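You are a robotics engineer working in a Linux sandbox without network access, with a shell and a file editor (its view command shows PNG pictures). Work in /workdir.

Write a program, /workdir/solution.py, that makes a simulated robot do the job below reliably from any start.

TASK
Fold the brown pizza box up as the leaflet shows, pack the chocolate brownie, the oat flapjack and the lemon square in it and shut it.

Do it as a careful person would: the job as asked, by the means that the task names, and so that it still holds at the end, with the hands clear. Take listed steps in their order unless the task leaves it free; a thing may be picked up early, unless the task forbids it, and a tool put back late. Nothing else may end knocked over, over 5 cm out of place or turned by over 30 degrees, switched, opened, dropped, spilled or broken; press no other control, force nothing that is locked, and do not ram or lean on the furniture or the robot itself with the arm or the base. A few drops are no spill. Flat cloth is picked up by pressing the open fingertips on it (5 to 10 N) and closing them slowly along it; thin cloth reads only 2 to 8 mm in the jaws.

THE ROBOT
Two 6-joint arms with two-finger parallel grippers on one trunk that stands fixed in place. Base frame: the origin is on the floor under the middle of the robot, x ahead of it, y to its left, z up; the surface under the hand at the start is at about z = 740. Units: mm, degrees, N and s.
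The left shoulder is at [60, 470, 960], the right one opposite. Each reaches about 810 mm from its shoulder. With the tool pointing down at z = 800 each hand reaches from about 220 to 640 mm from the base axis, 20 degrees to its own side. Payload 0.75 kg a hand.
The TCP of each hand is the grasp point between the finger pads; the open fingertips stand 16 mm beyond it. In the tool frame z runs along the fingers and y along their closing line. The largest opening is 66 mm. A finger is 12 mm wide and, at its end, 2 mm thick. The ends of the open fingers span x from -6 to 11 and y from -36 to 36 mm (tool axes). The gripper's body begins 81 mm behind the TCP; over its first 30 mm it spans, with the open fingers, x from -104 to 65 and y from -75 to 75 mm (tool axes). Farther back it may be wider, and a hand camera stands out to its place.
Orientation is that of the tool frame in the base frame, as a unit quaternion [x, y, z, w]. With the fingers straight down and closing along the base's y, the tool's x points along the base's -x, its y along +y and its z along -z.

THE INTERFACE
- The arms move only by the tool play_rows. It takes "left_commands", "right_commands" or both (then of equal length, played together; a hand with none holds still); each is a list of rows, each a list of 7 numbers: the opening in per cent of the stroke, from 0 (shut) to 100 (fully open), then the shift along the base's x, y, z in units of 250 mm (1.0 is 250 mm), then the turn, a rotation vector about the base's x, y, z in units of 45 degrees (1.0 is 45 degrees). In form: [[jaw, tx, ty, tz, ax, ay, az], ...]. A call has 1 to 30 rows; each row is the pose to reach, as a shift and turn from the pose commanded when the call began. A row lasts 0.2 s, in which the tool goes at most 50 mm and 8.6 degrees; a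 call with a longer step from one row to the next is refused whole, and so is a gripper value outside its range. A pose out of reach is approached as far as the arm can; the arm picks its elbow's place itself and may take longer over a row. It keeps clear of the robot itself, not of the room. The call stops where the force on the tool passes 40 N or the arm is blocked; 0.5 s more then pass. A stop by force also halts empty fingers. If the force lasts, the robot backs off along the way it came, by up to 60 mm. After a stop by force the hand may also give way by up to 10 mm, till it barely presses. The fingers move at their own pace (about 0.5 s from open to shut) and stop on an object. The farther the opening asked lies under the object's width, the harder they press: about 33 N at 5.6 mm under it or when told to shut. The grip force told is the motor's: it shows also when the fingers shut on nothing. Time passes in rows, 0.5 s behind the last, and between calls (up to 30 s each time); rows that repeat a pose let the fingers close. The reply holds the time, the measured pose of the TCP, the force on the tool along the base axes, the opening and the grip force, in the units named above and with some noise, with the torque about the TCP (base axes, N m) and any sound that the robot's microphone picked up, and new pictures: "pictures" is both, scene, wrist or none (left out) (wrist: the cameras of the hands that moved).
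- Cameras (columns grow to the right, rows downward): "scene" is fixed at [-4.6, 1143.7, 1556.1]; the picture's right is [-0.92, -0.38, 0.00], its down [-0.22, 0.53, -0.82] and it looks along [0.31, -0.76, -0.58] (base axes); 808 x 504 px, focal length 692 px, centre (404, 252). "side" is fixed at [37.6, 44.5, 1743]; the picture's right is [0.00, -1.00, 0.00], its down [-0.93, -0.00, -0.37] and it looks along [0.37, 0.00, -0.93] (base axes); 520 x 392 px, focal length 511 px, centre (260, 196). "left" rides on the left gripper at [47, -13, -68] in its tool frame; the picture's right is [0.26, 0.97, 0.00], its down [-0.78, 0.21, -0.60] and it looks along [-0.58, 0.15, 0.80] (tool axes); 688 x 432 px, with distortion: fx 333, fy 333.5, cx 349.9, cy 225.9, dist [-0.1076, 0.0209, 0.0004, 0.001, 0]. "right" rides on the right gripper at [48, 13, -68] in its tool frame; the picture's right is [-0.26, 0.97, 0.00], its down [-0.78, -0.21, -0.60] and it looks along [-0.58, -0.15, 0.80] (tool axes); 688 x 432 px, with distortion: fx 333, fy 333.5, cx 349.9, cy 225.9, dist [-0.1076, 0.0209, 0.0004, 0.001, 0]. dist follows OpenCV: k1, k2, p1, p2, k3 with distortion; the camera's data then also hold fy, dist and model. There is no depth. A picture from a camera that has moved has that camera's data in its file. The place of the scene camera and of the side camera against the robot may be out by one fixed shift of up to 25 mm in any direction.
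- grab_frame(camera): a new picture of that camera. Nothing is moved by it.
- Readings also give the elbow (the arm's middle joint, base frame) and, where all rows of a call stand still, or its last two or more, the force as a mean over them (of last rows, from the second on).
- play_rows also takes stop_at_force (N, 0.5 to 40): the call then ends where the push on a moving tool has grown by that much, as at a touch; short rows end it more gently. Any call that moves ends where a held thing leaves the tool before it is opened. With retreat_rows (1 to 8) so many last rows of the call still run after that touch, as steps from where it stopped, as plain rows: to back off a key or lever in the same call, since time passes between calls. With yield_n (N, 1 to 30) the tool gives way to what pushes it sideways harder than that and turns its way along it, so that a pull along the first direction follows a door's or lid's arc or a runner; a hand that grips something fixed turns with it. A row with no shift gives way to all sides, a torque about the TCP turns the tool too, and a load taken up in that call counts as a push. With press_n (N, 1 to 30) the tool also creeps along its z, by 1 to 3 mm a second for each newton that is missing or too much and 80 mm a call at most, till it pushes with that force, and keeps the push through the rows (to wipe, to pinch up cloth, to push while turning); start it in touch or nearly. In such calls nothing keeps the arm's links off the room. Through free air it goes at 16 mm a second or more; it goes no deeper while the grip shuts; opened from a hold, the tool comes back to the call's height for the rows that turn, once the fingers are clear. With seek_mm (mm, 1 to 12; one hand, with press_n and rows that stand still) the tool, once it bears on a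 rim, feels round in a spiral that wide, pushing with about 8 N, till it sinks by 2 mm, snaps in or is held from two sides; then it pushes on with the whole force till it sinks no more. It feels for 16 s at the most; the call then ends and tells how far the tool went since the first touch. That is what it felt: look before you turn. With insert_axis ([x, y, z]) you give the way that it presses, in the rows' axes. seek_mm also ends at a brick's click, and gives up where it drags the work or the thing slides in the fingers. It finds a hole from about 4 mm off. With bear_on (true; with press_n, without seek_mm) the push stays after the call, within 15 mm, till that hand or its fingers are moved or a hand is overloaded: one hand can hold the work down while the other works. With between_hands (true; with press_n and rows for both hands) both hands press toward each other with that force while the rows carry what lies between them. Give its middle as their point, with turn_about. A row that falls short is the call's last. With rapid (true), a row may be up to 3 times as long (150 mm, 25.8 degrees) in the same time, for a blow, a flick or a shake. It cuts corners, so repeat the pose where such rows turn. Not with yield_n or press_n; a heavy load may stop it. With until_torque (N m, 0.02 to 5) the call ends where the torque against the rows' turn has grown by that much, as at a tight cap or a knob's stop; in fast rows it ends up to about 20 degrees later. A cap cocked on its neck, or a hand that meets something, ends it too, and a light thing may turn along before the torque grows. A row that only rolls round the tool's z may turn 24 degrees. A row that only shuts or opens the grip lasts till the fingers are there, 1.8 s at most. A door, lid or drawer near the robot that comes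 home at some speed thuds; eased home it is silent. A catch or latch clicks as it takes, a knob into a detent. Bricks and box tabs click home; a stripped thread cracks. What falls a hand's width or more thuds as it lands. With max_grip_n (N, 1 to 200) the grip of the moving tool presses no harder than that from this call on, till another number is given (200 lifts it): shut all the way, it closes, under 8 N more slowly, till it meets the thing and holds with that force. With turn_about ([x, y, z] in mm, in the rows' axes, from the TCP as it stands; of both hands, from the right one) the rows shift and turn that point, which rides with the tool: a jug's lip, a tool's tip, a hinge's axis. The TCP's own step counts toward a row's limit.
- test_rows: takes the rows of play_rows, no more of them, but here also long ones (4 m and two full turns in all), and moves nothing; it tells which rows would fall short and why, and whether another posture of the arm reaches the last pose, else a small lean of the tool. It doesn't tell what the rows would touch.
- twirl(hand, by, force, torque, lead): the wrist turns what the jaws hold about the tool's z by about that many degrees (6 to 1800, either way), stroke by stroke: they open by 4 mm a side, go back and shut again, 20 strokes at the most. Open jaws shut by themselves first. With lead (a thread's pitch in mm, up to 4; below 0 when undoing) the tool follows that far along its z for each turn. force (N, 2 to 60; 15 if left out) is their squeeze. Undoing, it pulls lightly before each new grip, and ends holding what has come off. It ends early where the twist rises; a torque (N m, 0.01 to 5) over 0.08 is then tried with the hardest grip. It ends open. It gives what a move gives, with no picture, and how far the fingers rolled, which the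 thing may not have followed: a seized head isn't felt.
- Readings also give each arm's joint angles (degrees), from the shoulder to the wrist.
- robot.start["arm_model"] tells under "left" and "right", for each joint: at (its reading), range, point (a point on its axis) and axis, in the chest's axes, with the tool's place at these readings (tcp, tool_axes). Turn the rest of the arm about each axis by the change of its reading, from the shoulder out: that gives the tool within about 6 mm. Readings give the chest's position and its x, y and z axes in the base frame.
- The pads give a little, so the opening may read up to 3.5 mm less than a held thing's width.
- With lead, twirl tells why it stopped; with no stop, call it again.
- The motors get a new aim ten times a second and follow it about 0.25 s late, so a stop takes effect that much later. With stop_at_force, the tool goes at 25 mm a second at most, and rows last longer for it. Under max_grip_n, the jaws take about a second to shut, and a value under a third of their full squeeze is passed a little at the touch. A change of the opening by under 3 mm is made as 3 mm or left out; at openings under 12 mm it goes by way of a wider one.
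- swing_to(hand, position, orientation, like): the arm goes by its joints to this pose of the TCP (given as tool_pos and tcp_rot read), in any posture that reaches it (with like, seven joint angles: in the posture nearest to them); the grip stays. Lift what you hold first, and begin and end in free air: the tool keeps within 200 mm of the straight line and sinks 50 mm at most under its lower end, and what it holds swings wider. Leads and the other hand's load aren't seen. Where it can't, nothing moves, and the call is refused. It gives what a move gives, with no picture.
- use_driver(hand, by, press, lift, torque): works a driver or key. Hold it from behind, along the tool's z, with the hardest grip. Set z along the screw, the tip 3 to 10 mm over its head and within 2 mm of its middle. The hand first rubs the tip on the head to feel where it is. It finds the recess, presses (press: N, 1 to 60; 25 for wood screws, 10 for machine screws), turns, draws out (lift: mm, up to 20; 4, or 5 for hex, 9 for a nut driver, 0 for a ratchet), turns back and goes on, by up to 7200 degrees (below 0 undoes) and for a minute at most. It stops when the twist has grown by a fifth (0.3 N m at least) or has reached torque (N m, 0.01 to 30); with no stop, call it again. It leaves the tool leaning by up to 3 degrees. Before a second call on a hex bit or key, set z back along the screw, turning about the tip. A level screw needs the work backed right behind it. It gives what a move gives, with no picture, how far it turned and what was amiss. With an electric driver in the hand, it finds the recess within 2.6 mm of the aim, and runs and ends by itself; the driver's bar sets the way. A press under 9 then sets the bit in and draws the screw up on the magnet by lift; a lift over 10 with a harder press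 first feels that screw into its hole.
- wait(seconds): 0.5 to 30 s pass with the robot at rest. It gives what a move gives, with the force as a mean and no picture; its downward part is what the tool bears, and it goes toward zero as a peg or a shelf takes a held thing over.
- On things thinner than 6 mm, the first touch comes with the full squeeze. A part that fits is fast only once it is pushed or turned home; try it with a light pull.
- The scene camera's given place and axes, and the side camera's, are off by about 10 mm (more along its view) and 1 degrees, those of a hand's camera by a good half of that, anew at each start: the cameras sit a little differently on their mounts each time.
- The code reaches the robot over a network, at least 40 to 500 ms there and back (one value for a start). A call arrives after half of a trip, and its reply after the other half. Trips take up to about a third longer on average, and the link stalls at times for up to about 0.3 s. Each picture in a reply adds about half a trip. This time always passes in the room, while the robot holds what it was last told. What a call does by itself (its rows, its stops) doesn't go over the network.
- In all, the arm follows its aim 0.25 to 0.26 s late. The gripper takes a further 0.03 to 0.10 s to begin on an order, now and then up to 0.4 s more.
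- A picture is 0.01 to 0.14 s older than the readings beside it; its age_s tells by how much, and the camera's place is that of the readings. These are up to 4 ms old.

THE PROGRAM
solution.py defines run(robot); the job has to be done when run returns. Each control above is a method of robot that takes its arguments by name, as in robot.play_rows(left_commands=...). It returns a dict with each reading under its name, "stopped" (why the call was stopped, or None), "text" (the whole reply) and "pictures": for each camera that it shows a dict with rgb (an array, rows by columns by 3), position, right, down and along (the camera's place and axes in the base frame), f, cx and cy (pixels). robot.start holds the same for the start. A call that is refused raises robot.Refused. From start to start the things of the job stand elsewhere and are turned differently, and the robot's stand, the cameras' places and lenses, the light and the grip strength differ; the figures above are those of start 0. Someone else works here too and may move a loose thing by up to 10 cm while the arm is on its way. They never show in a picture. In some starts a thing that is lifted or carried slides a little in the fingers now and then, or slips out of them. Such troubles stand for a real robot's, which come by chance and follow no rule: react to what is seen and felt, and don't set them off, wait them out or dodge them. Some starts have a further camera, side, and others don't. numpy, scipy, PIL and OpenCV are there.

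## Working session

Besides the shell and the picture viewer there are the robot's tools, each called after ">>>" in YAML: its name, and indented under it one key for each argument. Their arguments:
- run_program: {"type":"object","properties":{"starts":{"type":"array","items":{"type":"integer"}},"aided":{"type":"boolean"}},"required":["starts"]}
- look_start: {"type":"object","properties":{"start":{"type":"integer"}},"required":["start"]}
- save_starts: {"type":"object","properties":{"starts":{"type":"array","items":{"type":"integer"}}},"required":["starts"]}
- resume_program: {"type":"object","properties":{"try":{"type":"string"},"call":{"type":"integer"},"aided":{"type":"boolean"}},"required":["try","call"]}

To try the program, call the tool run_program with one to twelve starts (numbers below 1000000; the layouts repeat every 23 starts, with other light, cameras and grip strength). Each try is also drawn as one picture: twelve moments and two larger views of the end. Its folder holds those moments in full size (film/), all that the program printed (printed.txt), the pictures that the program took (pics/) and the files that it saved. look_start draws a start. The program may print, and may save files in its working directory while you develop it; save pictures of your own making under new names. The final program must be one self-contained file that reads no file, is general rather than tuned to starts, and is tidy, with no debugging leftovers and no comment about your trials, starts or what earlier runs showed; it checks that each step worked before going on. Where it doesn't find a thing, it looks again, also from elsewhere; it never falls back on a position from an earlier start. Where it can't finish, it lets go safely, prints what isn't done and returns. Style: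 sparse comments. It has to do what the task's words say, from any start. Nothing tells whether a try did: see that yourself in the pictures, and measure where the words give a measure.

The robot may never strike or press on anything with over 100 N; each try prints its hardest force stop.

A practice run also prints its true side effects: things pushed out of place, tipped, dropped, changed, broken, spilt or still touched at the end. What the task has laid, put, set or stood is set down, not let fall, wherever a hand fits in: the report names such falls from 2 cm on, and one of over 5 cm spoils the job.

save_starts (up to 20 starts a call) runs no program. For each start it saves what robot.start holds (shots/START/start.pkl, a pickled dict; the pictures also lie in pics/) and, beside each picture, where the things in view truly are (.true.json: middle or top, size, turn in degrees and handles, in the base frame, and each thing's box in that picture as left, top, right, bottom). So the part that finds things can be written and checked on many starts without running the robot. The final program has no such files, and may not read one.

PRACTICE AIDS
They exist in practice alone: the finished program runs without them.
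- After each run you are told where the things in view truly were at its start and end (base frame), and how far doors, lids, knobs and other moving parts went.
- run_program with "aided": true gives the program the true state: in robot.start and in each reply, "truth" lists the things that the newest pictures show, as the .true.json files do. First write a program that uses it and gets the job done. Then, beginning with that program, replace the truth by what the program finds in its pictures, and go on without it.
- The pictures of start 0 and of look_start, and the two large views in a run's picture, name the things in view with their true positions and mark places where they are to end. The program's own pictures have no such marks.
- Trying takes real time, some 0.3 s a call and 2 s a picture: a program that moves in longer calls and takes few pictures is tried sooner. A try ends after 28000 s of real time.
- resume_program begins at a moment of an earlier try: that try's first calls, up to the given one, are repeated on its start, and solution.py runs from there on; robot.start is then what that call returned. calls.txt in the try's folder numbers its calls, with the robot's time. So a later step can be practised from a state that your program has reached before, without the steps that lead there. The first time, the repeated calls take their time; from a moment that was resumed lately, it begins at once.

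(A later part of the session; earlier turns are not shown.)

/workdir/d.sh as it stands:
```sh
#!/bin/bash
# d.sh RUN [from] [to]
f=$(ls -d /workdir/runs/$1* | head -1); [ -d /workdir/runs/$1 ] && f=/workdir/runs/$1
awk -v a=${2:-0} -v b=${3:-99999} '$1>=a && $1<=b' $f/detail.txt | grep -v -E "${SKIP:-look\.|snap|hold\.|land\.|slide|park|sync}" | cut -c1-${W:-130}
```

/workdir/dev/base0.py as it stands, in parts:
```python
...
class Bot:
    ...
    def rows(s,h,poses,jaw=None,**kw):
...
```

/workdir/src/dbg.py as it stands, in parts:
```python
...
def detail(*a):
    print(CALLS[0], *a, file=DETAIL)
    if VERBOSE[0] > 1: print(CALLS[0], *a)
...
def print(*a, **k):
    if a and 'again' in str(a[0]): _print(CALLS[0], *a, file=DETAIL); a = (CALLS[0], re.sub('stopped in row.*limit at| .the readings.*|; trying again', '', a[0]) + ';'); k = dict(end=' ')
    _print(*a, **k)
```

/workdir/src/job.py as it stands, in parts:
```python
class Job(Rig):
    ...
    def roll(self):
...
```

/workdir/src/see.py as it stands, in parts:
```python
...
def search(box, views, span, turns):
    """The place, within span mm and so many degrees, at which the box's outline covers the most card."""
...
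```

>>> run_program:
  starts: [53,54,55,56,57,61]
  aided: true

```text
start 53: the program ran to its end; ended at 2255 s after 863 calls; force stops 2, the hardest at 40 N; side effects: none; picture: runs/109_start53/film.png
truly, at the start (base frame, mm): brown pizza box middle [518.0, 335.0, 741.0], turned -17.0 degrees; chocolate brownie middle [519.0, -2.0, 758.0], turned 121.0 degrees; brown pizza box inside top [518.0, 337.0, 743.0], turned -17.0 degrees; oat flapjack middle [446.0, -35.0, 757.0], turned 111.0 degrees; lemon square middle [373.0, -69.0, 757.0], turned 118.0 degrees; brown pizza box left side middle [414.0, 367.0, 741.0], turned to 0.0 degrees (shut 90.0, open 0.0); brown pizza box left back ear middle [448.0, 475.0, 741.0], turned to 0.0 degrees (shut 90.0, open 0.0); brown pizza box back wall middle [551.0, 444.0, 741.0], turned to -0.0 degrees (shut 90.0, open 0.0); brown pizza box left front ear middle [381.0, 257.0, 741.0], turned to -0.0 degrees (shut 90.0, open 0.0); white serving board middle [446.0, -35.0, 744.0], turned 115.0 degrees; brown pizza box front wall middle [484.0, 227.0, 741.0], turned to -0.0 degrees (shut 90.0, open 0.0); brown pizza box wall top middle [476.0, 201.0, 741.0], turned to -0.0 degrees (shut 90.0, open 0.0); brown pizza box left lid wing middle [490.0, 579.0, 741.0], turned to 0.0 degrees (shut 90.0, open 0.0); brown pizza box right side middle [621.0, 304.0, 741.0], turned to 0.0 degrees (shut 90.0, open 0.0); brown pizza box inner wall middle [468.0, 175.0, 741.0], turned to 0.0 degrees (shut 90.0, open 0.0); brown pizza box lid middle [583.0, 547.0, 741.0], turned to 0.0 degrees (shut 90.0, open 0.0)
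truly, at the end (base frame, mm): brown pizza box middle [387.0, 135.0, 741.0], turned 0.0 degrees; chocolate brownie middle [349.0, 117.0, 753.0], turned 88.0 degrees; brown pizza box inside top [387.0, 137.0, 743.0], turned 0.0 degrees; oat flapjack middle [420.0, 105.0, 752.0], turned 95.0 degrees; lemon square middle [388.0, 179.0, 752.0], turned -146.0 degrees; brown pizza box lid middle [387.0, 141.0, 788.0], turned to 92.7 degrees (shut 90.0, open 0.0); brown pizza box left lid wing middle [309.0, 139.0, 770.0], turned to 95.2 degrees (shut 90.0, open 0.0); brown pizza box left side middle [303.0, 136.0, 766.0], turned to 89.7 degrees (shut 90.0, open 0.0); brown pizza box left back ear middle [331.0, 221.0, 766.0], turned to 90.0 degrees (shut 90.0, open 0.0); brown pizza box wall top middle [386.0, 49.0, 790.0], turned to 90.5 degrees (shut 90.0, open 0.0); brown pizza box back wall middle [388.0, 225.0, 766.0], turned to 88.2 degrees (shut 90.0, open 0.0); brown pizza box left front ear middle [332.0, 50.0, 766.0], turned to 89.6 degrees (shut 90.0, open 0.0); brown pizza box lid flap middle [387.0, 57.0, 767.0], turned to 87.2 degrees (shut 90.0, open 0.0); brown pizza box inner wall middle [386.0, 53.0, 766.0], turned to 88.7 degrees (shut 90.0, open 0.0); brown pizza box front wall middle [386.0, 46.0, 766.0], turned to 89.4 degrees (shut 90.0, open 0.0); brown pizza box right back ear middle [445.0, 221.0, 766.0], turned to 89.4 degrees (shut 90.0, open 0.0)
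truly, parts that move: brown pizza box left side turns from 90 (shut) to 0 (open) degrees: 0 at the start, 0 to 146.7 on the way, 89.7 at the end; brown pizza box left back ear turns from 90 (shut) to 0 (open) degrees: 0 at the start, -25.5 to 156.2 on the way, 90 at the end; brown pizza box back wall turns from 90 (shut) to 0 (open) degrees: -0 at the start, -0.9 to 90.5 on the way, 88.2 at the end; brown pizza box left front ear turns from 90 (shut) to 0 (open) degrees: -0 at the start, -25 to 155 on the way, 89.6 at the end; brown pizza box front wall turns from 90 (shut) to 0 (open) degrees: -0 at the start, -2.5 to 90.3 on the way, 89.4 at the end; brown pizza box wall top turns from 90 (shut) to 0 (open) degrees: -0 at the start, -0.3 to 97 on the way, 90.5 at the end; brown pizza box left lid wing turns from 90 (shut) to 0 (open) degrees: 0 at the start, 0 to 163.2 on the way, 95.2 at the end; brown pizza box right side turns from 90 (shut) to 0 (open) degrees: 0 at the start, 0 to 143.4 on the way, 89.3 at the end
68 survey; 207 sides; 253 ears; 369 front_wall; 381 wall_top; 465 double_wall; 653 lid_edges; 689 back_wall; 805 pack; 863 shut;

start 54: the program ran to its end; ended at 1956 s after 785 calls; force stops 1, the hardest at 40 N; side effects: none; picture: runs/109_start54/film.png
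truly, at the start (base frame, mm): brown pizza box middle [377.0, 170.0, 741.0], turned -36.0 degrees; chocolate brownie middle [462.0, -56.0, 758.0], turned -153.0 degrees; brown pizza box inside top [378.0, 171.0, 743.0], turned -36.0 degrees; oat flapjack middle [491.0, -130.0, 757.0], turned -163.0 degrees; lemon square middle [520.0, -205.0, 757.0], turned -156.0 degrees; brown pizza box left side middle [290.0, 233.0, 741.0], turned to 0.0 degrees (shut 90.0, open 0.0); brown pizza box back wall middle [444.0, 261.0, 741.0], turned to -0.0 degrees (shut 90.0, open 0.0); brown pizza box right side middle [465.0, 106.0, 741.0], turned to 0.0 degrees (shut 90.0, open 0.0); brown pizza box right front ear middle [397.0, 13.0, 741.0], turned to -0.0 degrees (shut 90.0, open 0.0); brown pizza box front wall middle [310.0, 78.0, 741.0], turned to -0.0 degrees (shut 90.0, open 0.0); white serving board middle [491.0, -130.0, 744.0], turned -159.0 degrees; brown pizza box left back ear middle [356.0, 324.0, 741.0], turned to 0.0 degrees (shut 90.0, open 0.0); brown pizza box inner wall middle [279.0, 34.0, 741.0], turned to 0.0 degrees (shut 90.0, open 0.0); brown pizza box wall top middle [294.0, 56.0, 741.0], turned to -0.0 degrees (shut 90.0, open 0.0); brown pizza box left front ear middle [222.0, 140.0, 741.0], turned to -0.0 degrees (shut 90.0, open 0.0); brown pizza box right back ear middle [531.0, 197.0, 741.0], turned to 0.0 degrees (shut 90.0, open 0.0)
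truly, at the end (base frame, mm): brown pizza box middle [399.0, 104.0, 741.0], turned 0.0 degrees; chocolate brownie middle [364.0, 87.0, 753.0], turned -175.0 degrees; brown pizza box inside top [399.0, 106.0, 743.0], turned 0.0 degrees; oat flapjack middle [431.0, 74.0, 752.0], turned -106.0 degrees; lemon square middle [397.0, 148.0, 752.0], turned -115.0 degrees; brown pizza box lid middle [399.0, 111.0, 788.0], turned to 93.3 degrees (shut 90.0, open 0.0); brown pizza box left lid wing middle [322.0, 108.0, 770.0], turned to 95.8 degrees (shut 90.0, open 0.0); brown pizza box left side middle [315.0, 104.0, 766.0], turned to 89.6 degrees (shut 90.0, open 0.0); brown pizza box left back ear middle [342.0, 190.0, 766.0], turned to 89.4 degrees (shut 90.0, open 0.0); brown pizza box back wall middle [399.0, 194.0, 766.0], turned to 87.5 degrees (shut 90.0, open 0.0); brown pizza box wall top middle [400.0, 18.0, 789.0], turned to 90.9 degrees (shut 90.0, open 0.0); brown pizza box left front ear middle [345.0, 18.0, 766.0], turned to 89.6 degrees (shut 90.0, open 0.0); brown pizza box lid flap middle [400.0, 26.0, 768.0], turned to 86.4 degrees (shut 90.0, open 0.0); brown pizza box inner wall middle [400.0, 22.0, 766.0], turned to 88.2 degrees (shut 90.0, open 0.0); brown pizza box right back ear middle [456.0, 190.0, 766.0], turned to 89.4 degrees (shut 90.0, open 0.0); brown pizza box front wall middle [400.0, 15.0, 766.0], turned to 89.4 degrees (shut 90.0, open 0.0)
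truly, parts that move: brown pizza box left side turns from 90 (shut) to 0 (open) degrees: 0 at the start, 0 to 144.7 on the way, 89.6 at the end; brown pizza box back wall turns from 90 (shut) to 0 (open) degrees: -0 at the start, -0.4 to 90.5 on the way, 87.5 at the end; brown pizza box right side turns from 90 (shut) to 0 (open) degrees: 0 at the start, 0 to 143.4 on the way, 89.4 at the end; brown pizza box right front ear turns from 90 (shut) to 0 (open) degrees: -0 at the start, -15.3 to 155.6 on the way, 89.6 at the end; brown pizza box front wall turns from 90 (shut) to 0 (open) degrees: -0 at the start, -2.2 to 90.6 on the way, 89.4 at the end; brown pizza box left back ear turns from 90 (shut) to 0 (open) degrees: 0 at the start, -19.8 to 155.8 on the way, 89.4 at the end; brown pizza box inner wall turns from 90 (shut) to 0 (open) degrees: 0 at the start, 0 to 103.1 on the way, 88.2 at the end; brown pizza box wall top turns from 90 (shut) to 0 (open) degrees: -0 at the start, -0.9 to 99.4 on the way, 90.9 at the end
68 survey; 184 sides; 228 ears; 289 front_wall; 301 wall_top; 355 double_wall; 580 lid_edges; 616 back_wall; 731 pack; 785 shut;

start 55: the program ran to its end; ended at 2474 s after 894 calls; force stops 0; side effects: none; picture: runs/109_start55/film.png
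truly, at the start (base frame, mm): brown pizza box middle [468.0, 246.0, 741.0], turned -13.0 degrees; chocolate brownie middle [461.0, -99.0, 758.0], turned -126.0 degrees; brown pizza box inside top [468.0, 248.0, 743.0], turned -13.0 degrees; oat flapjack middle [521.0, -152.0, 757.0], turned -136.0 degrees; lemon square middle [580.0, -206.0, 757.0], turned -129.0 degrees; white serving board middle [521.0, -152.0, 744.0], turned -132.0 degrees; brown pizza box left side middle [362.0, 270.0, 741.0], turned to 0.0 degrees (shut 90.0, open 0.0); brown pizza box inner wall middle [431.0, 83.0, 741.0], turned to 0.0 degrees (shut 90.0, open 0.0); brown pizza box left front ear middle [337.0, 158.0, 741.0], turned to -0.0 degrees (shut 90.0, open 0.0); brown pizza box wall top middle [437.0, 109.0, 741.0], turned to -0.0 degrees (shut 90.0, open 0.0); brown pizza box front wall middle [443.0, 136.0, 741.0], turned to -0.0 degrees (shut 90.0, open 0.0); brown pizza box left back ear middle [388.0, 380.0, 741.0], turned to 0.0 degrees (shut 90.0, open 0.0); brown pizza box back wall middle [493.0, 357.0, 741.0], turned to -0.0 degrees (shut 90.0, open 0.0); brown pizza box right side middle [573.0, 222.0, 741.0], turned to 0.0 degrees (shut 90.0, open 0.0); brown pizza box right front ear middle [548.0, 110.0, 741.0], turned to -0.0 degrees (shut 90.0, open 0.0); brown pizza box right back ear middle [598.0, 332.0, 741.0], turned to 0.0 degrees (shut 90.0, open 0.0)
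truly, at the end (base frame, mm): brown pizza box middle [374.0, 66.0, 741.0], turned 0.0 degrees; chocolate brownie middle [353.0, 32.0, 753.0], turned -49.0 degrees; brown pizza box inside top [374.0, 68.0, 743.0], turned 0.0 degrees; oat flapjack middle [340.0, 102.0, 752.0], turned -91.0 degrees; lemon square middle [409.0, 68.0, 752.0], turned -99.0 degrees; brown pizza box lid middle [374.0, 73.0, 789.0], turned to 92.7 degrees (shut 90.0, open 0.0); brown pizza box left lid wing middle [297.0, 70.0, 771.0], turned to 96.2 degrees (shut 90.0, open 0.0); brown pizza box left back ear middle [317.0, 152.0, 766.0], turned to 89.5 degrees (shut 90.0, open 0.0); brown pizza box left side middle [290.0, 66.0, 766.0], turned to 89.5 degrees (shut 90.0, open 0.0); brown pizza box back wall middle [374.0, 156.0, 766.0], turned to 87.4 degrees (shut 90.0, open 0.0); brown pizza box wall top middle [374.0, -20.0, 790.0], turned to 90.4 degrees (shut 90.0, open 0.0); brown pizza box right back ear middle [432.0, 152.0, 766.0], turned to 89.4 degrees (shut 90.0, open 0.0); brown pizza box lid flap middle [374.0, -12.0, 769.0], turned to 86.9 degrees (shut 90.0, open 0.0); brown pizza box left front ear middle [319.0, -20.0, 766.0], turned to 89.6 degrees (shut 90.0, open 0.0); brown pizza box right lid wing middle [451.0, 70.0, 771.0], turned to 98.7 degrees (shut 90.0, open 0.0); brown pizza box inner wall middle [374.0, -16.0, 766.0], turned to 88.7 degrees (shut 90.0, open 0.0)
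truly, parts that move: brown pizza box left side turns from 90 (shut) to 0 (open) degrees: 0 at the start, 0 to 147.9 on the way, 89.5 at the end; brown pizza box inner wall turns from 90 (shut) to 0 (open) degrees: 0 at the start, -0.1 to 108.4 on the way, 88.7 at the end; brown pizza box left front ear turns from 90 (shut) to 0 (open) degrees: -0 at the start, -27.8 to 155.6 on the way, 89.6 at the end; brown pizza box wall top turns from 90 (shut) to 0 (open) degrees: -0 at the start, -0.3 to 97.5 on the way, 90.4 at the end; brown pizza box front wall turns from 90 (shut) to 0 (open) degrees: -0 at the start, -2.8 to 90.5 on the way, 89.4 at the end; brown pizza box left back ear turns from 90 (shut) to 0 (open) degrees: 0 at the start, -27.8 to 156.3 on the way, 89.5 at the end; brown pizza box back wall turns from 90 (shut) to 0 (open) degrees: -0 at the start, -0.5 to 90.5 on the way, 87.4 at the end; brown pizza box right side turns from 90 (shut) to 0 (open) degrees: 0 at the start, 0 to 146.5 on the way, 89.3 at the end
68 survey; 177 sides; 233 ears; 301 front_wall; 313 wall_top; 445 the front wall does not lock; 495 double_wall; 702 lid_edges; 737 back_wall; 846 pack; 890 shut;

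start 56: the program ran to its end; ended at 2143 s after 756 calls; force stops 0; side effects: none; picture: runs/109_start56/film.png
truly, at the start (base frame, mm): brown pizza box middle [382.0, 184.0, 741.0], turned -19.0 degrees; chocolate brownie middle [324.0, -297.0, 758.0], turned -24.0 degrees; brown pizza box inside top [383.0, 186.0, 743.0], turned -19.0 degrees; oat flapjack middle [364.0, -227.0, 757.0], turned -34.0 degrees; lemon square middle [403.0, -158.0, 757.0], turned -27.0 degrees; white serving board middle [364.0, -227.0, 744.0], turned -30.0 degrees; brown pizza box front wall middle [345.0, 77.0, 741.0], turned to -0.0 degrees (shut 90.0, open 0.0); brown pizza box wall top middle [336.0, 52.0, 741.0], turned to -0.0 degrees (shut 90.0, open 0.0); brown pizza box inner wall middle [328.0, 26.0, 741.0], turned to 0.0 degrees (shut 90.0, open 0.0); brown pizza box left front ear middle [243.0, 111.0, 741.0], turned to -0.0 degrees (shut 90.0, open 0.0); brown pizza box right front ear middle [447.0, 41.0, 741.0], turned to -0.0 degrees (shut 90.0, open 0.0); brown pizza box left side middle [280.0, 220.0, 741.0], turned to 0.0 degrees (shut 90.0, open 0.0); brown pizza box right side middle [485.0, 149.0, 741.0], turned to 0.0 degrees (shut 90.0, open 0.0); brown pizza box back wall middle [419.0, 292.0, 741.0], turned to -0.0 degrees (shut 90.0, open 0.0); brown pizza box left back ear middle [317.0, 326.0, 741.0], turned to 0.0 degrees (shut 90.0, open 0.0); brown pizza box right back ear middle [521.0, 256.0, 741.0], turned to 0.0 degrees (shut 90.0, open 0.0)
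truly, at the end (base frame, mm): brown pizza box middle [398.0, 101.0, 741.0], turned -1.0 degrees; chocolate brownie middle [376.0, 64.0, 753.0], turned -4.0 degrees; brown pizza box inside top [398.0, 103.0, 743.0], turned -1.0 degrees; oat flapjack middle [366.0, 138.0, 752.0], turned -59.0 degrees; lemon square middle [436.0, 135.0, 752.0], turned -106.0 degrees; brown pizza box lid middle [398.0, 107.0, 789.0], turned to 92.0 degrees (shut 90.0, open 0.0); brown pizza box left lid wing middle [319.0, 106.0, 770.0], turned to 93.7 degrees (shut 90.0, open 0.0); brown pizza box left side middle [313.0, 103.0, 766.0], turned to 89.6 degrees (shut 90.0, open 0.0); brown pizza box left back ear middle [342.0, 188.0, 766.0], turned to 90.0 degrees (shut 90.0, open 0.0); brown pizza box wall top middle [396.0, 15.0, 790.0], turned to 90.4 degrees (shut 90.0, open 0.0); brown pizza box back wall middle [400.0, 191.0, 766.0], turned to 88.5 degrees (shut 90.0, open 0.0); brown pizza box left front ear middle [341.0, 16.0, 766.0], turned to 89.6 degrees (shut 90.0, open 0.0); brown pizza box lid flap middle [396.0, 23.0, 768.0], turned to 87.9 degrees (shut 90.0, open 0.0); brown pizza box inner wall middle [396.0, 19.0, 766.0], turned to 88.8 degrees (shut 90.0, open 0.0); brown pizza box front wall middle [395.0, 12.0, 766.0], turned to 89.4 degrees (shut 90.0, open 0.0); brown pizza box right back ear middle [457.0, 185.0, 766.0], turned to 89.5 degrees (shut 90.0, open 0.0)
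truly, parts that move: brown pizza box front wall turns from 90 (shut) to 0 (open) degrees: -0 at the start, -1.6 to 90.6 on the way, 89.4 at the end; brown pizza box wall top turns from 90 (shut) to 0 (open) degrees: -0 at the start, -1.3 to 97.2 on the way, 90.4 at the end; brown pizza box inner wall turns from 90 (shut) to 0 (open) degrees: 0 at the start, 0 to 107.9 on the way, 88.8 at the end; brown pizza box left front ear turns from 90 (shut) to 0 (open) degrees: -0 at the start, -27.8 to 156.3 on the way, 89.6 at the end; brown pizza box right front ear turns from 90 (shut) to 0 (open) degrees: -0 at the start, -17.6 to 154 on the way, 89.6 at the end; brown pizza box left side turns from 90 (shut) to 0 (open) degrees: 0 at the start, 0 to 148.1 on the way, 89.6 at the end; brown pizza box right side turns from 90 (shut) to 0 (open) degrees: 0 at the start, 0 to 144 on the way, 89.2 at the end; brown pizza box back wall turns from 90 (shut) to 0 (open) degrees: -0 at the start, -0.7 to 90.5 on the way, 88.5 at the end
68 survey; 174 sides; 219 ears; 280 front_wall; 292 wall_top; 346 double_wall; 555 lid_edges; 590 back_wall; 702 pack; 756 shut;

start 57: the program ran to its end; ended at 2393 s after 810 calls; force stops 1, the hardest at 40 N; side effects: none; picture: runs/109_start57/film.png
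truly, at the start (base frame, mm): brown pizza box middle [459.0, 170.0, 741.0], turned 35.0 degrees; chocolate brownie middle [592.0, -168.0, 758.0], turned 67.0 degrees; brown pizza box inside top [458.0, 171.0, 743.0], turned 35.0 degrees; oat flapjack middle [522.0, -130.0, 757.0], turned 57.0 degrees; lemon square middle [452.0, -91.0, 757.0], turned 64.0 degrees; brown pizza box left side middle [371.0, 108.0, 741.0], turned to 0.0 degrees (shut 90.0, open 0.0); brown pizza box left back ear middle [306.0, 200.0, 741.0], turned to 0.0 degrees (shut 90.0, open 0.0); brown pizza box back wall middle [394.0, 263.0, 741.0], turned to -0.0 degrees (shut 90.0, open 0.0); brown pizza box left front ear middle [437.0, 14.0, 741.0], turned to -0.0 degrees (shut 90.0, open 0.0); brown pizza box front wall middle [525.0, 77.0, 741.0], turned to -0.0 degrees (shut 90.0, open 0.0); brown pizza box wall top middle [540.0, 55.0, 741.0], turned to -0.0 degrees (shut 90.0, open 0.0); brown pizza box right side middle [548.0, 232.0, 741.0], turned to 0.0 degrees (shut 90.0, open 0.0); brown pizza box right back ear middle [483.0, 324.0, 741.0], turned to 0.0 degrees (shut 90.0, open 0.0); brown pizza box left lid wing middle [250.0, 297.0, 741.0], turned to 0.0 degrees (shut 90.0, open 0.0); brown pizza box inner wall middle [556.0, 33.0, 741.0], turned to 0.0 degrees (shut 90.0, open 0.0); brown pizza box lid middle [332.0, 351.0, 741.0], turned to 0.0 degrees (shut 90.0, open 0.0)
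truly, at the end (base frame, mm): brown pizza box middle [369.0, 78.0, 741.0], turned 1.0 degrees; chocolate brownie middle [330.0, 62.0, 753.0], turned 10.0 degrees; brown pizza box inside top [369.0, 80.0, 743.0], turned 1.0 degrees; oat flapjack middle [401.0, 49.0, 752.0], turned 78.0 degrees; lemon square middle [367.0, 121.0, 752.0], turned 83.0 degrees; brown pizza box lid middle [369.0, 85.0, 789.0], turned to 92.9 degrees (shut 90.0, open 0.0); brown pizza box left lid wing middle [292.0, 81.0, 770.0], turned to 97.0 degrees (shut 90.0, open 0.0); brown pizza box left back ear middle [311.0, 163.0, 766.0], turned to 89.8 degrees (shut 90.0, open 0.0); brown pizza box left side middle [285.0, 77.0, 766.0], turned to 89.5 degrees (shut 90.0, open 0.0); brown pizza box back wall middle [368.0, 168.0, 766.0], turned to 87.5 degrees (shut 90.0, open 0.0); brown pizza box wall top middle [370.0, -8.0, 790.0], turned to 90.5 degrees (shut 90.0, open 0.0); brown pizza box right back ear middle [426.0, 164.0, 766.0], turned to 90.3 degrees (shut 90.0, open 0.0); brown pizza box left front ear middle [315.0, -8.0, 766.0], turned to 89.6 degrees (shut 90.0, open 0.0); brown pizza box lid flap middle [370.0, 0.0, 769.0], turned to 86.7 degrees (shut 90.0, open 0.0); brown pizza box right lid wing middle [446.0, 83.0, 770.0], turned to 97.6 degrees (shut 90.0, open 0.0); brown pizza box inner wall middle [370.0, -4.0, 766.0], turned to 88.6 degrees (shut 90.0, open 0.0)
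truly, parts that move: brown pizza box left side turns from 90 (shut) to 0 (open) degrees: 0 at the start, 0 to 138.7 on the way, 89.5 at the end; brown pizza box left back ear turns from 90 (shut) to 0 (open) degrees: 0 at the start, -6.5 to 155.5 on the way, 89.8 at the end; brown pizza box back wall turns from 90 (shut) to 0 (open) degrees: -0 at the start, -0.3 to 90.5 on the way, 87.5 at the end; brown pizza box left front ear turns from 90 (shut) to 0 (open) degrees: -0 at the start, -6.3 to 155.6 on the way, 89.6 at the end; brown pizza box front wall turns from 90 (shut) to 0 (open) degrees: -0 at the start, -1.5 to 90.6 on the way, 89.4 at the end; brown pizza box wall top turns from 90 (shut) to 0 (open) degrees: -0 at the start, -0.3 to 96.3 on the way, 90.5 at the end; brown pizza box right side turns from 90 (shut) to 0 (open) degrees: 0 at the start, 0 to 141.2 on the way, 89.3 at the end; brown pizza box right back ear turns from 90 (shut) to 0 (open) degrees: 0 at the start, -10.8 to 155.8 on the way, 90.3 at the end
68 survey; 204 sides; 247 ears; 345 front_wall; 357 wall_top; 413 double_wall; 612 lid_edges; 657 back_wall; 766 pack; 810 shut;

start 61: the program ran to its end; ended at 2506 s after 836 calls; force stops 1, the hardest at 40 N; side effects: none; picture: runs/109_start61/film.png
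truly, at the start (base frame, mm): brown pizza box middle [392.0, 124.0, 741.0], turned 0.0 degrees; chocolate brownie middle [357.0, -226.0, 758.0], turned -130.0 degrees; brown pizza box inside top [392.0, 126.0, 743.0], turned 0.0 degrees; oat flapjack middle [413.0, -284.0, 757.0], turned -140.0 degrees; lemon square middle [468.0, -342.0, 757.0], turned -133.0 degrees; white serving board middle [413.0, -284.0, 744.0], turned -136.0 degrees; brown pizza box left front ear middle [283.0, 10.0, 741.0], turned to -0.0 degrees (shut 90.0, open 0.0); brown pizza box left side middle [284.0, 125.0, 741.0], turned to 0.0 degrees (shut 90.0, open 0.0); brown pizza box front wall middle [391.0, 11.0, 741.0], turned to -0.0 degrees (shut 90.0, open 0.0); brown pizza box wall top middle [391.0, -17.0, 741.0], turned to -0.0 degrees (shut 90.0, open 0.0); brown pizza box inner wall middle [391.0, -44.0, 741.0], turned to 0.0 degrees (shut 90.0, open 0.0); brown pizza box left back ear middle [285.0, 237.0, 741.0], turned to 0.0 degrees (shut 90.0, open 0.0); brown pizza box right front ear middle [499.0, 8.0, 741.0], turned to -0.0 degrees (shut 90.0, open 0.0); brown pizza box back wall middle [392.0, 237.0, 741.0], turned to -0.0 degrees (shut 90.0, open 0.0); brown pizza box right side middle [500.0, 123.0, 741.0], turned to 0.0 degrees (shut 90.0, open 0.0); brown pizza box right back ear middle [500.0, 236.0, 741.0], turned to 0.0 degrees (shut 90.0, open 0.0)
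truly, at the end (base frame, mm): brown pizza box middle [400.0, 105.0, 741.0], turned -1.0 degrees; chocolate brownie middle [441.0, 88.0, 753.0], turned -179.0 degrees; brown pizza box inside top [400.0, 107.0, 743.0], turned -1.0 degrees; oat flapjack middle [367.0, 78.0, 752.0], turned -112.0 degrees; lemon square middle [400.0, 145.0, 752.0], turned -108.0 degrees; brown pizza box lid middle [400.0, 112.0, 788.0], turned to 93.3 degrees (shut 90.0, open 0.0); brown pizza box left lid wing middle [322.0, 111.0, 770.0], turned to 93.7 degrees (shut 90.0, open 0.0); brown pizza box left side middle [316.0, 107.0, 766.0], turned to 89.9 degrees (shut 90.0, open 0.0); brown pizza box left back ear middle [344.0, 192.0, 766.0], turned to 90.0 degrees (shut 90.0, open 0.0); brown pizza box back wall middle [402.0, 195.0, 766.0], turned to 87.5 degrees (shut 90.0, open 0.0); brown pizza box wall top middle [399.0, 19.0, 789.0], turned to 90.7 degrees (shut 90.0, open 0.0); brown pizza box left front ear middle [344.0, 20.0, 766.0], turned to 89.6 degrees (shut 90.0, open 0.0); brown pizza box lid flap middle [399.0, 27.0, 767.0], turned to 86.3 degrees (shut 90.0, open 0.0); brown pizza box inner wall middle [399.0, 23.0, 766.0], turned to 88.4 degrees (shut 90.0, open 0.0); brown pizza box front wall middle [399.0, 16.0, 766.0], turned to 89.4 degrees (shut 90.0, open 0.0); brown pizza box right back ear middle [458.0, 190.0, 765.0], turned to 90.0 degrees (shut 90.0, open 0.0)
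truly, parts that move: brown pizza box left front ear turns from 90 (shut) to 0 (open) degrees: -0 at the start, -27.8 to 155.6 on the way, 89.6 at the end; brown pizza box left side turns from 90 (shut) to 0 (open) degrees: 0 at the start, 0 to 148.2 on the way, 89.9 at the end; brown pizza box front wall turns from 90 (shut) to 0 (open) degrees: -0 at the start, -1.8 to 90.5 on the way, 89.4 at the end; brown pizza box wall top turns from 90 (shut) to 0 (open) degrees: -0 at the start, -0.5 to 101.2 on the way, 90.7 at the end; brown pizza box inner wall turns from 90 (shut) to 0 (open) degrees: 0 at the start, -1 to 109.1 on the way, 88.4 at the end; brown pizza box left back ear turns from 90 (shut) to 0 (open) degrees: 0 at the start, -28.3 to 156 on the way, 90 at the end; brown pizza box right front ear turns from 90 (shut) to 0 (open) degrees: -0 at the start, -58.5 to 151.5 on the way, 89.6 at the end; brown pizza box back wall turns from 90 (shut) to 0 (open) degrees: -0 at the start, -2 to 90.5 on the way, 87.5 at the end
68 survey; 215 sides; 294 ears; 344 front_wall; 356 wall_top; 441 double_wall; 630 lid_edges; 666 back_wall; 781 pack; 835 shut;
```

```bash
cd /workdir; grep mem runs/109_start55/detail.txt | tr '\n' ' '; echo; for r in runs/109_*; do grep -E "STOP.*limit" $r/detail.txt | cut -c1-100; done; SKIP='snap|hold\.|park|sync|gaze|slide\.(move|go)|hover|leave|peek.go|pinch_wall\.(go|grip)|latch.wait' W=130 ./d.sh 109_start55 313 496 | grep -E "see|!!|FW=|IW=|WT=|==" | cut -c1-120
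```

```text
68 mem ['209608', '176600'] 177 mem ['209608', '177432'] 233 mem ['209608', '177904'] 301 mem ['209608', '178568'] 313 mem ['209608', '178696'] 495 mem ['209608', '180908'] 702 mem ['209608', '180780'] 737 mem ['209608', '181464'] 846 mem ['209608', '183168'] 890 mem ['217708', '200672'] 
171 STOP stroke.roll.move l[95 21 18] F[-4  3  5] w35/9 stopped in row 12 (left hand): the force on 
502 STOP stroke.rock.move l[-89 237  16] F[-5  2  1] w38/0 stopped in row 6 (left hand): the force o
391 STOP stroke.rock.move l[-87 232  17] F[0 1 9] w29/9 stopped in row 2 (left hand): the force on t
93 STOP stroke.roll.move l[-102   20    6] F[-1 -2 -1] w50/0 stopped in row 4 (left hand): the force
481 STOP stroke.rock.move l[-89 231  18] F[0 0 4] w41/0 stopped in row 2 (left hand): the force on t
313 see2 True 390,247,-3 FW=41(41) WT=38(50) IW=25(13)
313 == wall_top box 390,247,-3 LS=87 RS=88 FW=41 WT=38(50) IW=25(13) LFE=91 RFE=89 LBE=93 RBE=90
323 see2 True 400,129,10 WT=39(50) IW=26(13)
329 double_wall.roll.move r[   0 -108   41] F[-8 -6  5] w44/0 FW=68 WT=69 IW=18
330 double_wall.roll.move r[ -6 -90  48] F[-8 -5  2] w44/0 FW=72 WT=66
331 double_wall.roll.move r[ -6 -82  52] F[-9 -7  4] w44/0 FW=79 WT=56
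332 double_wall.roll.move r[ -5 -81  51] F[-9 -8  5] w44/1 FW=81
333 double_wall.roll.move r[ -4 -80  44] F[-10  -8   3] w44/1 WT=74 IW=21
334 double_wall.roll.move r[ -4 -80  37] F[-10 -10   6] w41/1 LS=90 RS=90 FW=82 WT=85 IW=30 RFE=90
335 double_wall.roll.move r[ -4 -80  29] F[-8 -8  5] w38/1 FW=87 WT=89 IW=44 LFE=90 RFE=89
336 double_wall.roll.move r[ -5 -77  22] F[ -8 -10   6] w31/1 FW=88 WT=98 IW=46
337 double_wall.roll.move r[ -3 -81  20] F[-11 -14  10] w21/5 IW=62
338 double_wall.roll.move r[ -3 -81  20] F[2 5 1] w20/21 LS=90 WT=93 IW=67
339 double_wall.roll.move r[ -1 -79  11] F[4 9 8] w25/10 FW=90 WT=96 IW=62
340 double_wall.roll.move r[ -1 -81  12] F[ 8 13 -2] w20/20 FW=89 WT=86 IW=77
341 double_wall.roll.move r[ -1 -82  12] F[-3 -1 26] w18/18 RS=88 WT=79 IW=88
342 double_wall.roll.move r[ -1 -79  16] F[-4 -4 -1] w32/1 WT=80 IW=72
343 double_wall.roll.move r[ -2 -80  82] F[ 2  2 -5] w32/0 FW=52 WT=57 IW=47
350 see2 True 400,127,10 FW=52(52) WT=66(57) IW=76(47)
356 double_wall.roll.move r[  -3 -108   39] F[-8 -5  5] w44/1 FW=58 WT=60
357 double_wall.roll.move r[ -5 -91  48] F[-9 -6  3] w44/0 FW=62 WT=57
358 double_wall.roll.move r[ -5 -83  51] F[-9 -7  3] w44/1 FW=75
359 double_wall.roll.move r[ -4 -81  52] F[-11  -8   3] w44/0 FW=78
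360 double_wall.roll.move r[ -3 -82  43] F[-10  -9   3] w44/0 FW=71 WT=60
361 double_wall.roll.move r[ -2 -81  39] F[-10  -9   6] w41/0 LS=91 RS=91 FW=74 WT=62 IW=58 LFE=93 RFE=93
362 double_wall.roll.move r[ -3 -77  35] F[-6 -7 10] w38/2 LS=92 RS=89 FW=82 WT=55 IW=74 LFE=95 RFE=90
363 double_wall.roll.move r[ -5 -79  18] F[-4 -6  1] w32/1 LS=90 FW=88 WT=79 LFE=90
365 double_wall.roll.move r[ -5 -77  21] F[6 9 0] w28/1 FW=89 WT=80 IW=68
366 double_wall.roll.move r[ -3 -80  23] F[4 6 1] w19/4 T 407,126,10 FW=90 WT=85 IW=75 LFE=91 RFE=91
369 double_wall.roll.move r[ -2 -81  23] F[ 8 13 -3] w17/14 WT=81 IW=83
370 double_wall.roll.move r[  3 -79  23] F[-12 -16   6] w22/4 WT=84 IW=73
371 double_wall.roll.move r[  4 -81  23] F[ 9 13 -3] w16/24 T 408,127,11 WT=80 IW=85 RFE=90
372 double_wall.roll.move r[  4 -81  23] F[-6 -7 24] w16/22 WT=79 IW=87
373 double_wall.roll.move r[  5 -76  28] F[ 5  7 -2] w32/1 FW=87 WT=76 IW=64 LFE=90
374 double_wall.roll.move r[  7 -71 112] F[-10 -14  -1] w32/0 RS=88 FW=52 WT=57 IW=49
383 see2 True 402,129,11 FW=52(52) WT=65(57) IW=75(49)
389 double_wall.roll.move r[  -2 -108   38] F[-8 -5  5] w44/0 FW=58 WT=60
390 double_wall.roll.move r[ -6 -92  47] F[-8 -6  2] w44/0 FW=62 WT=57
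391 double_wall.roll.move r[ -6 -82  51] F[-10  -8   3] w44/1 FW=77
392 double_wall.roll.move r[ -5 -81  51] F[-10  -9   3] w44/1 FW=80
393 double_wall.roll.move r[ -3 -82  42] F[-11  -9   4] w44/0 FW=71 WT=60
394 double_wall.roll.move r[ -3 -80  38] F[-10  -9   7] w41/0 LS=91 RS=91 FW=75 IW=60 LFE=93 RFE=93
395 double_wall.roll.move r[ -3 -77  34] F[-7 -8  9] w38/1 LS=92 RS=92 FW=81 WT=52 IW=76 LFE=94 RFE=94
396 double_wall.roll.move r[ -5 -79  18] F[-5 -7  1] w31/1 LS=91 RS=91 FW=87 WT=78 IW=74 LFE=90 RFE=90
397 roll.move.restore l[ 1 24  2] F[ 4 -4 14] w0/3 IW=73
398 double_wall.roll.move r[ -4 -78  22] F[-4 -5  0] w31/0 LS=89 RS=89 WT=80 IW=68
399 double_wall.roll.move r[ -2 -81  21] F[-12 -15   2] w19/5 T 408,128,11 FW=90 WT=85 IW=78
400 double_wall.roll.move r[ -2 -81  21] F[ 7  9 -8] w17/14 WT=81 IW=84
401 double_wall.roll.move r[  2 -79  21] F[-14 -16   4] w21/3 T 409,128,11 IW=78
402 double_wall.roll.move r[  4 -81  21] F[12 14 -4] w16/22 T 409,129,12 WT=80 IW=86
403 double_wall.roll.move r[  4 -81  21] F[-7 -8 23] w15/20 WT=78 IW=90
404 double_wall.roll.move r[  4 -75  29] F[ 4  6 -3] w32/0 FW=86 WT=74 IW=65
405 double_wall.roll.move r[  8 -71 111] F[-9 -9  0] w32/0 RS=88 FW=52 WT=57 IW=51
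414 see2 True 404,131,12 FW=52(52) WT=66(57) IW=41(51)
420 double_wall.roll.move r[  -2 -108   38] F[-9 -6  3] w44/0 FW=56 WT=58
421 double_wall.roll.move r[ -7 -90  47] F[-10  -6   2] w44/1 FW=64 WT=57
422 double_wall.roll.move r[ -7 -82  50] F[-10  -9   2] w44/1 FW=77
423 double_wall.roll.move r[ -6 -81  50] F[-11  -8   3] w44/1 FW=79
424 double_wall.roll.move r[ -2 -82  41] F[-11 -10   2] w44/0 FW=70 WT=59
425 double_wall.roll.move r[ -2 -80  37] F[-9 -9  6] w41/0 LS=91 RS=91 FW=75 WT=60 IW=62 LFE=92 RFE=94
426 double_wall.roll.move r[ -2 -77  35] F[1 3 9] w38/0 FW=81 WT=54 IW=75
427 double_wall.roll.move r[ -6 -79  17] F[-5 -5  1] w31/0 LS=89 RS=90 FW=88 WT=76 IW=78 LFE=89 RFE=89
429 double_wall.roll.move r[ -5 -77  23] F[-5 -6  0] w29/2 FW=89 IW=72
430 double_wall.roll.move r[ -1 -79  22] F[2 4 2] w21/3 T 409,130,12 FW=90 WT=81 IW=78 RFE=90
431 double_wall.roll.move r[ -1 -81  22] F[12 15 -6] w17/10 T 410,130,12 WT=80 IW=86
432 double_wall.roll.move r[  2 -79  23] F[-11 -13   5] w22/3 RS=89 IW=78 RFE=92
433 double_wall.roll.move r[  4 -81  23] F[10 14 -3] w15/22 T 410,131,13 WT=77 IW=90 RFE=90
434 double_wall.roll.move r[  4 -81  22] F[-3 -4 24] w14/19 WT=75 IW=94
435 double_wall.roll.move r[  4 -77  27] F[ 0  2 -2] w32/1 FW=87 WT=74 IW=69 RFE=89
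436 double_wall.roll.move r[  6 -73 109] F[-3 -3  2] w32/0 FW=52 WT=57 IW=54
445 see2 True 405,133,13 FW=51(52) WT=66(57) IW=43(54)
451 see2 True 405,134,13 WT=67(57) IW=43(54)
457 double_wall.roll.move r[  -2 -108   38] F[-9 -5  3] w44/0 FW=54
458 double_wall.roll.move r[ -6 -91  48] F[-10  -7   2] w44/1 FW=64
459 double_wall.roll.move r[ -6 -84  51] F[-12  -8   1] w44/1 FW=76
460 double_wall.roll.move r[ -4 -82  50] F[-8 -7  3] w44/0 FW=79
461 double_wall.roll.move r[ -2 -83  41] F[-13 -10   3] w44/0 FW=70 WT=58
462 double_wall.roll.move r[ -2 -81  38] F[-11 -10   6] w41/0 LS=91 RS=91 FW=75 WT=59 IW=62 LFE=92 RFE=93
463 double_wall.roll.move r[ -2 -79  30] F[-8 -7  7] w39/1 RS=92 FW=84 WT=54 IW=80 LFE=91
464 double_wall.roll.move r[ -7 -79  16] F[-11 -11   4] w31/1 LS=89 RS=89 FW=87 WT=74 IW=79 LFE=89 RFE=89
465 double_wall.roll.move r[ -4 -82  14] F[-10 -11   5] w20/1 FW=89 WT=83 IW=82
466 double_wall.roll.move r[ -4 -83  14] F[11 14 -4] w16/10 WT=75 IW=94
467 double_wall.roll.move r[  1 -81   9] F[3 4 2] w21/2 WT=82 IW=82
468 double_wall.roll.move r[  1 -87   9] F[11 13 -2] w8/23 T 411,131,13 FW=90 WT=72 IW=108
469 double_wall.roll.move r[  1 -86   9] F[-4 -2 23] w8/23 WT=74 IW=106
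470 double_wall.roll.move r[  3 -84  11] F[-3 -3 -3] w32/0 WT=81 IW=98
470 !! ['roll', 'move'] heard: click, click
478 see2 True 406,132,13 FW=90(90) WT=100(81) IW=120(98)
484 latch.pinch_wall.move l[ -1 -85  90] F[ 0 -1 -5] w34/0 T 411,132,12 IW=97
495 see2 True 406,133,12 FW=90(89)
495 == double_wall box 406,133,12 LS=89 RS=89 FW=90 WT=90 IW=90 LFE=91 RFE=90 LBE=91 RBE=90
```

```bash
cd /workdir; SKIP='XXX' W=150 ./d.sh 109_start55 361 374 | cut -c1-140; sed -n 361,368p runs/109_start55/calls.txt | cut -c1-200; for r in runs/10[5-9]_*; do echo -n "$r: "; grep -c -E "double_wall.roll.go r" $r/detail.txt | tr '\n' ' '; grep -E "STOP double_wall.roll" $r/detail.txt | grep -oE "r\[.*\] F|left the|limit" | tr '\n' ' '; echo; done | grep -v ": 1 $" | cut -c1-150
```

```text
361 double_wall.roll.move r[ -2 -81  39] F[-10  -9   6] w41/0 LS=91 RS=91 FW=74 WT=62 IW=58 LFE=93 RFE=93
362 double_wall.roll.move r[ -3 -77  35] F[-6 -7 10] w38/2 LS=92 RS=89 FW=82 WT=55 IW=74 LFE=95 RFE=90
363 double_wall.roll.move r[ -5 -79  18] F[-4 -6  1] w32/1 LS=90 FW=88 WT=79 LFE=90
363 STOP double_wall.roll.move r[ -5 -79  18] F[-4 -6  1] w32/1 stopped in row 4 (right hand): the held thing left the tool; the commanded p
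364 roll.move.restore l[ 0 25  3] F[ 1 -1 16] w0/1
365 double_wall.roll.move r[ -5 -77  21] F[6 9 0] w28/1 FW=89 WT=80 IW=68
366 double_wall.roll.move r[ -3 -80  23] F[4 6 1] w19/4 T 407,126,10 FW=90 WT=85 IW=75 LFE=91 RFE=91
366 STOP double_wall.roll.move r[ -3 -80  23] F[4 6 1] w19/4 stopped in row 3 (right hand): the held thing left the tool; the commanded pose
367 roll.move.restore l[ 0 25  3] F[ 1 -1 14] w0/1
368 double_wall.roll.move r[ -3 -80  23] F[-11 -12   2] w19/3
369 double_wall.roll.move r[ -2 -81  23] F[ 8 13 -3] w17/14 WT=81 IW=83
370 double_wall.roll.move r[  3 -79  23] F[-12 -16   6] w22/4 WT=84 IW=73
371 double_wall.roll.move r[  4 -81  23] F[ 9 13 -3] w16/24 T 408,127,11 WT=80 IW=85 RFE=90
372 double_wall.roll.move r[  4 -81  23] F[-6 -7 24] w16/22 WT=79 IW=87
373 double_wall.roll.move r[  5 -76  28] F[ 5  7 -2] w32/1 FW=87 WT=76 IW=64 LFE=90
374 double_wall.roll.move r[  7 -71 112] F[-10 -14  -1] w32/0 RS=88 FW=52 WT=57 IW=49
361 1060.7 s play_rows
362 1062.8 s play_rows
363 1064.7 s play_rows
364 1065.8 s play_rows
365 1067.6 s play_rows
366 1069.2 s play_rows
367 1070.2 s play_rows
368 1071.6 s play_rows
runs/105_start34: 2 
runs/106_start46: 2 r[ -5 -80  18] F left the 
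runs/106_start51: 2 
runs/106_start67: 3 r[ -1 -81  18] F limit 
runs/107_start34: 0 
runs/107_start39: 0 
runs/107_start49: 0 
runs/108_start53: 2 
runs/108_start55: 2 
runs/109_start53: 2 r[ -4 -82  15] F left the 
runs/109_start55: 5 r[ -5 -79  18] F left the r[ -3 -80  23] F left the r[ -5 -79  18] F left the r[ -6 -79  17] F left the 
runs/109_start61: 2 r[ -4 -79  19] F left the 
```

```bash
cd /workdir; cat > tmp/ro.py <<'E'
import sys,re,glob
for d in sorted(sum([glob.glob(f'/workdir/runs/{p}*') for p in sys.argv[1:]],[])):
    ang={}; rows=[]; on=False; out=[]
    for l in open(d+'/detail.txt'):
        if ' see' in l or '==' in l: continue
        for k,v in re.findall(r' (FW|WT|IW)=(-?\d+)',l): ang[k]=int(v)
        if 'double_wall.roll.go r' in l: rows=[]; on=True; a0=f"{ang['WT']}/{ang['IW']}"
        m=re.search(r'double_wall.roll.move r\[ *(-?\d+) +(-?\d+) +(-?\d+)\] F\[ *(-?\d+) +(-?\d+) +(-?\d+)\] w(\d+)/(\d+)',l)
        if on and m and 'STOP' not in l:
            rows.append(f"{m[2][1:]},{m[3]} w{m[7]}/{m[8]} {ang['WT']}/{ang['IW']}")
            if int(m[3])>60 and len(rows)>3: on=False; out.append(a0+' '+'|'.join(r for r in rows[-7:-2])+f" ->{ang['FW']}")
    for o in out: print(d.split('/')[-1].replace('start',''),o)
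E
python3 tmp/ro.py 106 108 109
```

```text
106_46 52/12 81,20 w21/9 98/62|82,20 w20/27 93/68|79,14 w24/7 96/62|81,14 w19/25 84/80|84,13 w12/21 69/106 ->52
106_46 59/53 81,15 w20/0 78/88|82,15 w15/9 72/98|79,11 w23/2 80/83|85,11 w8/26 70/110|84,10 w8/26 75/105 ->90
106_47 52/16 81,20 w22/6 98/60|81,20 w19/30 87/74|79,11 w24/10 92/68|84,11 w14/29 70/102|86,11 w8/30 73/107 ->90
106_48 52/7 80,19 w22/10 98/62|81,19 w19/19 86/77|78,11 w24/3 90/71|85,11 w8/29 73/108|85,10 w8/29 75/105 ->90
106_49 54/14 80,19 w22/11 96/60|81,19 w20/28 94/65|80,11 w24/6 90/71|87,10 w8/24 71/109|87,10 w8/24 78/102 ->90
106_50 50/13 79,18 w22/13 96/62|81,18 w20/30 86/75|79,7 w22/24 85/80|85,7 w8/32 71/110|85,6 w8/32 71/110 ->90
106_51 52/13 81,19 w22/6 96/62|81,20 w20/21 93/68|79,12 w25/4 95/64|82,12 w18/21 80/87|83,11 w15/15 74/97 ->51
106_51 60/53 80,16 w20/3 82/83|82,16 w16/8 76/94|79,9 w22/2 80/84|85,9 w8/25 70/110|85,8 w8/24 72/109 ->90
106_52 52/13 81,19 w21/8 98/62|82,19 w19/26 90/72|80,11 w24/9 93/66|85,11 w12/20 68/107|87,11 w8/30 73/107 ->90
106_67 57/34 81,18 w22/9 95/63|81,18 w20/24 92/68|80,13 w21/23 88/74|82,13 w19/21 82/83|84,13 w14/23 71/100 ->52
106_67 58/50 83,15 w19/4 82/83|84,15 w16/8 74/95|81,8 w22/5 82/82|87,8 w9/20 72/108|88,7 w8/20 80/101 ->90
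108_53 45/18 80,19 w23/9 97/60|80,19 w22/19 97/62|79,9 w26/9 96/63|81,9 w20/17 84/81|83,9 w17/15 76/93 ->52
108_53 56/49 82,16 w20/3 83/82|82,16 w17/10 75/93|79,9 w24/3 80/82|86,9 w9/19 71/109|86,7 w8/19 78/102 ->90
108_54 53/15 82,19 w22/10 97/62|82,19 w20/26 88/73|80,11 w24/9 93/66|87,11 w8/26 72/108|87,11 w8/31 72/108 ->90
108_55 50/16 80,18 w22/8 97/61|81,19 w20/21 93/68|79,12 w24/3 94/66|81,12 w19/19 83/83|83,12 w14/21 71/100 ->51
108_55 58/52 81,16 w20/3 81/83|83,16 w16/10 77/92|81,9 w22/1 81/84|87,10 w8/20 71/109|86,8 w8/20 80/101 ->90
108_56 52/14 81,19 w21/7 96/63|82,19 w19/25 90/72|79,11 w24/6 93/66|81,11 w18/24 78/88|86,11 w8/28 72/108 ->90
108_57 51/10 80,17 w22/12 97/62|81,18 w18/26 80/85|79,10 w23/2 87/76|85,10 w8/27 70/110|85,9 w8/26 74/107 ->90
108_58 50/11 80,19 w21/12 97/62|81,19 w20/26 89/72|79,11 w24/8 93/66|86,11 w9/31 72/108|86,11 w8/30 74/107 ->90
108_60 53/12 80,19 w22/7 97/62|81,19 w19/26 86/77|79,11 w24/13 91/70|85,9 w8/33 72/109|85,9 w8/34 72/109 ->90
108_61 51/12 81,20 w22/8 97/62|82,20 w19/26 90/70|79,11 w24/7 94/66|84,11 w14/27 71/101|86,10 w8/25 74/106 ->90
109_53 47/17 81,18 w22/9 97/62|81,18 w20/17 91/70|79,9 w25/6 93/67|82,10 w18/18 78/90|83,8 w16/14 74/97 ->52
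109_53 56/52 82,15 w20/2 81/84|84,15 w16/8 75/94|81,8 w23/2 78/85|86,8 w8/19 71/109|87,8 w8/19 75/105 ->90
109_54 52/16 80,19 w22/13 97/62|81,19 w20/26 89/72|79,11 w24/8 94/66|83,11 w13/23 70/103|86,10 w8/20 79/102 ->90
109_55 50/13 81,20 w21/5 98/62|81,20 w20/21 93/67|79,11 w25/10 96/62|81,12 w20/20 86/77|82,12 w18/18 79/88 ->52
109_55 57/47 80,23 w19/3 85/75|81,23 w17/14 81/83|79,23 w22/4 84/73|81,23 w16/24 80/85|81,23 w16/22 79/87 ->52
109_55 57/49 81,21 w19/5 85/78|81,21 w17/14 81/84|79,21 w21/3 81/78|81,21 w16/22 80/86|81,21 w15/20 78/90 ->52
109_55 57/51 79,22 w21/3 81/78|81,22 w17/10 80/86|79,23 w22/3 80/78|81,23 w15/22 77/90|81,22 w14/19 75/94 ->52
109_55 57/54 82,14 w20/1 83/82|83,14 w16/10 75/94|81,9 w21/2 82/82|87,9 w8/23 72/108|86,9 w8/23 74/106 ->90
109_56 51/17 80,19 w21/7 97/62|81,19 w19/26 88/73|79,11 w24/6 92/68|82,12 w15/24 73/97|86,12 w8/29 73/108 ->90
109_57 50/16 79,18 w22/11 96/62|80,18 w20/25 90/71|78,10 w24/16 90/71|85,9 w8/32 69/111|85,9 w8/32 69/111 ->90
109_61 53/17 82,23 w20/6 95/62|82,23 w18/28 88/73|79,23 w22/5 93/63|81,23 w18/29 91/70|81,23 w17/26 89/74 ->52
109_61 60/39 80,17 w21/6 89/72|82,17 w17/19 79/87|80,10 w22/3 79/84|86,8 w8/22 71/109|86,7 w8/22 80/101 ->90
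```

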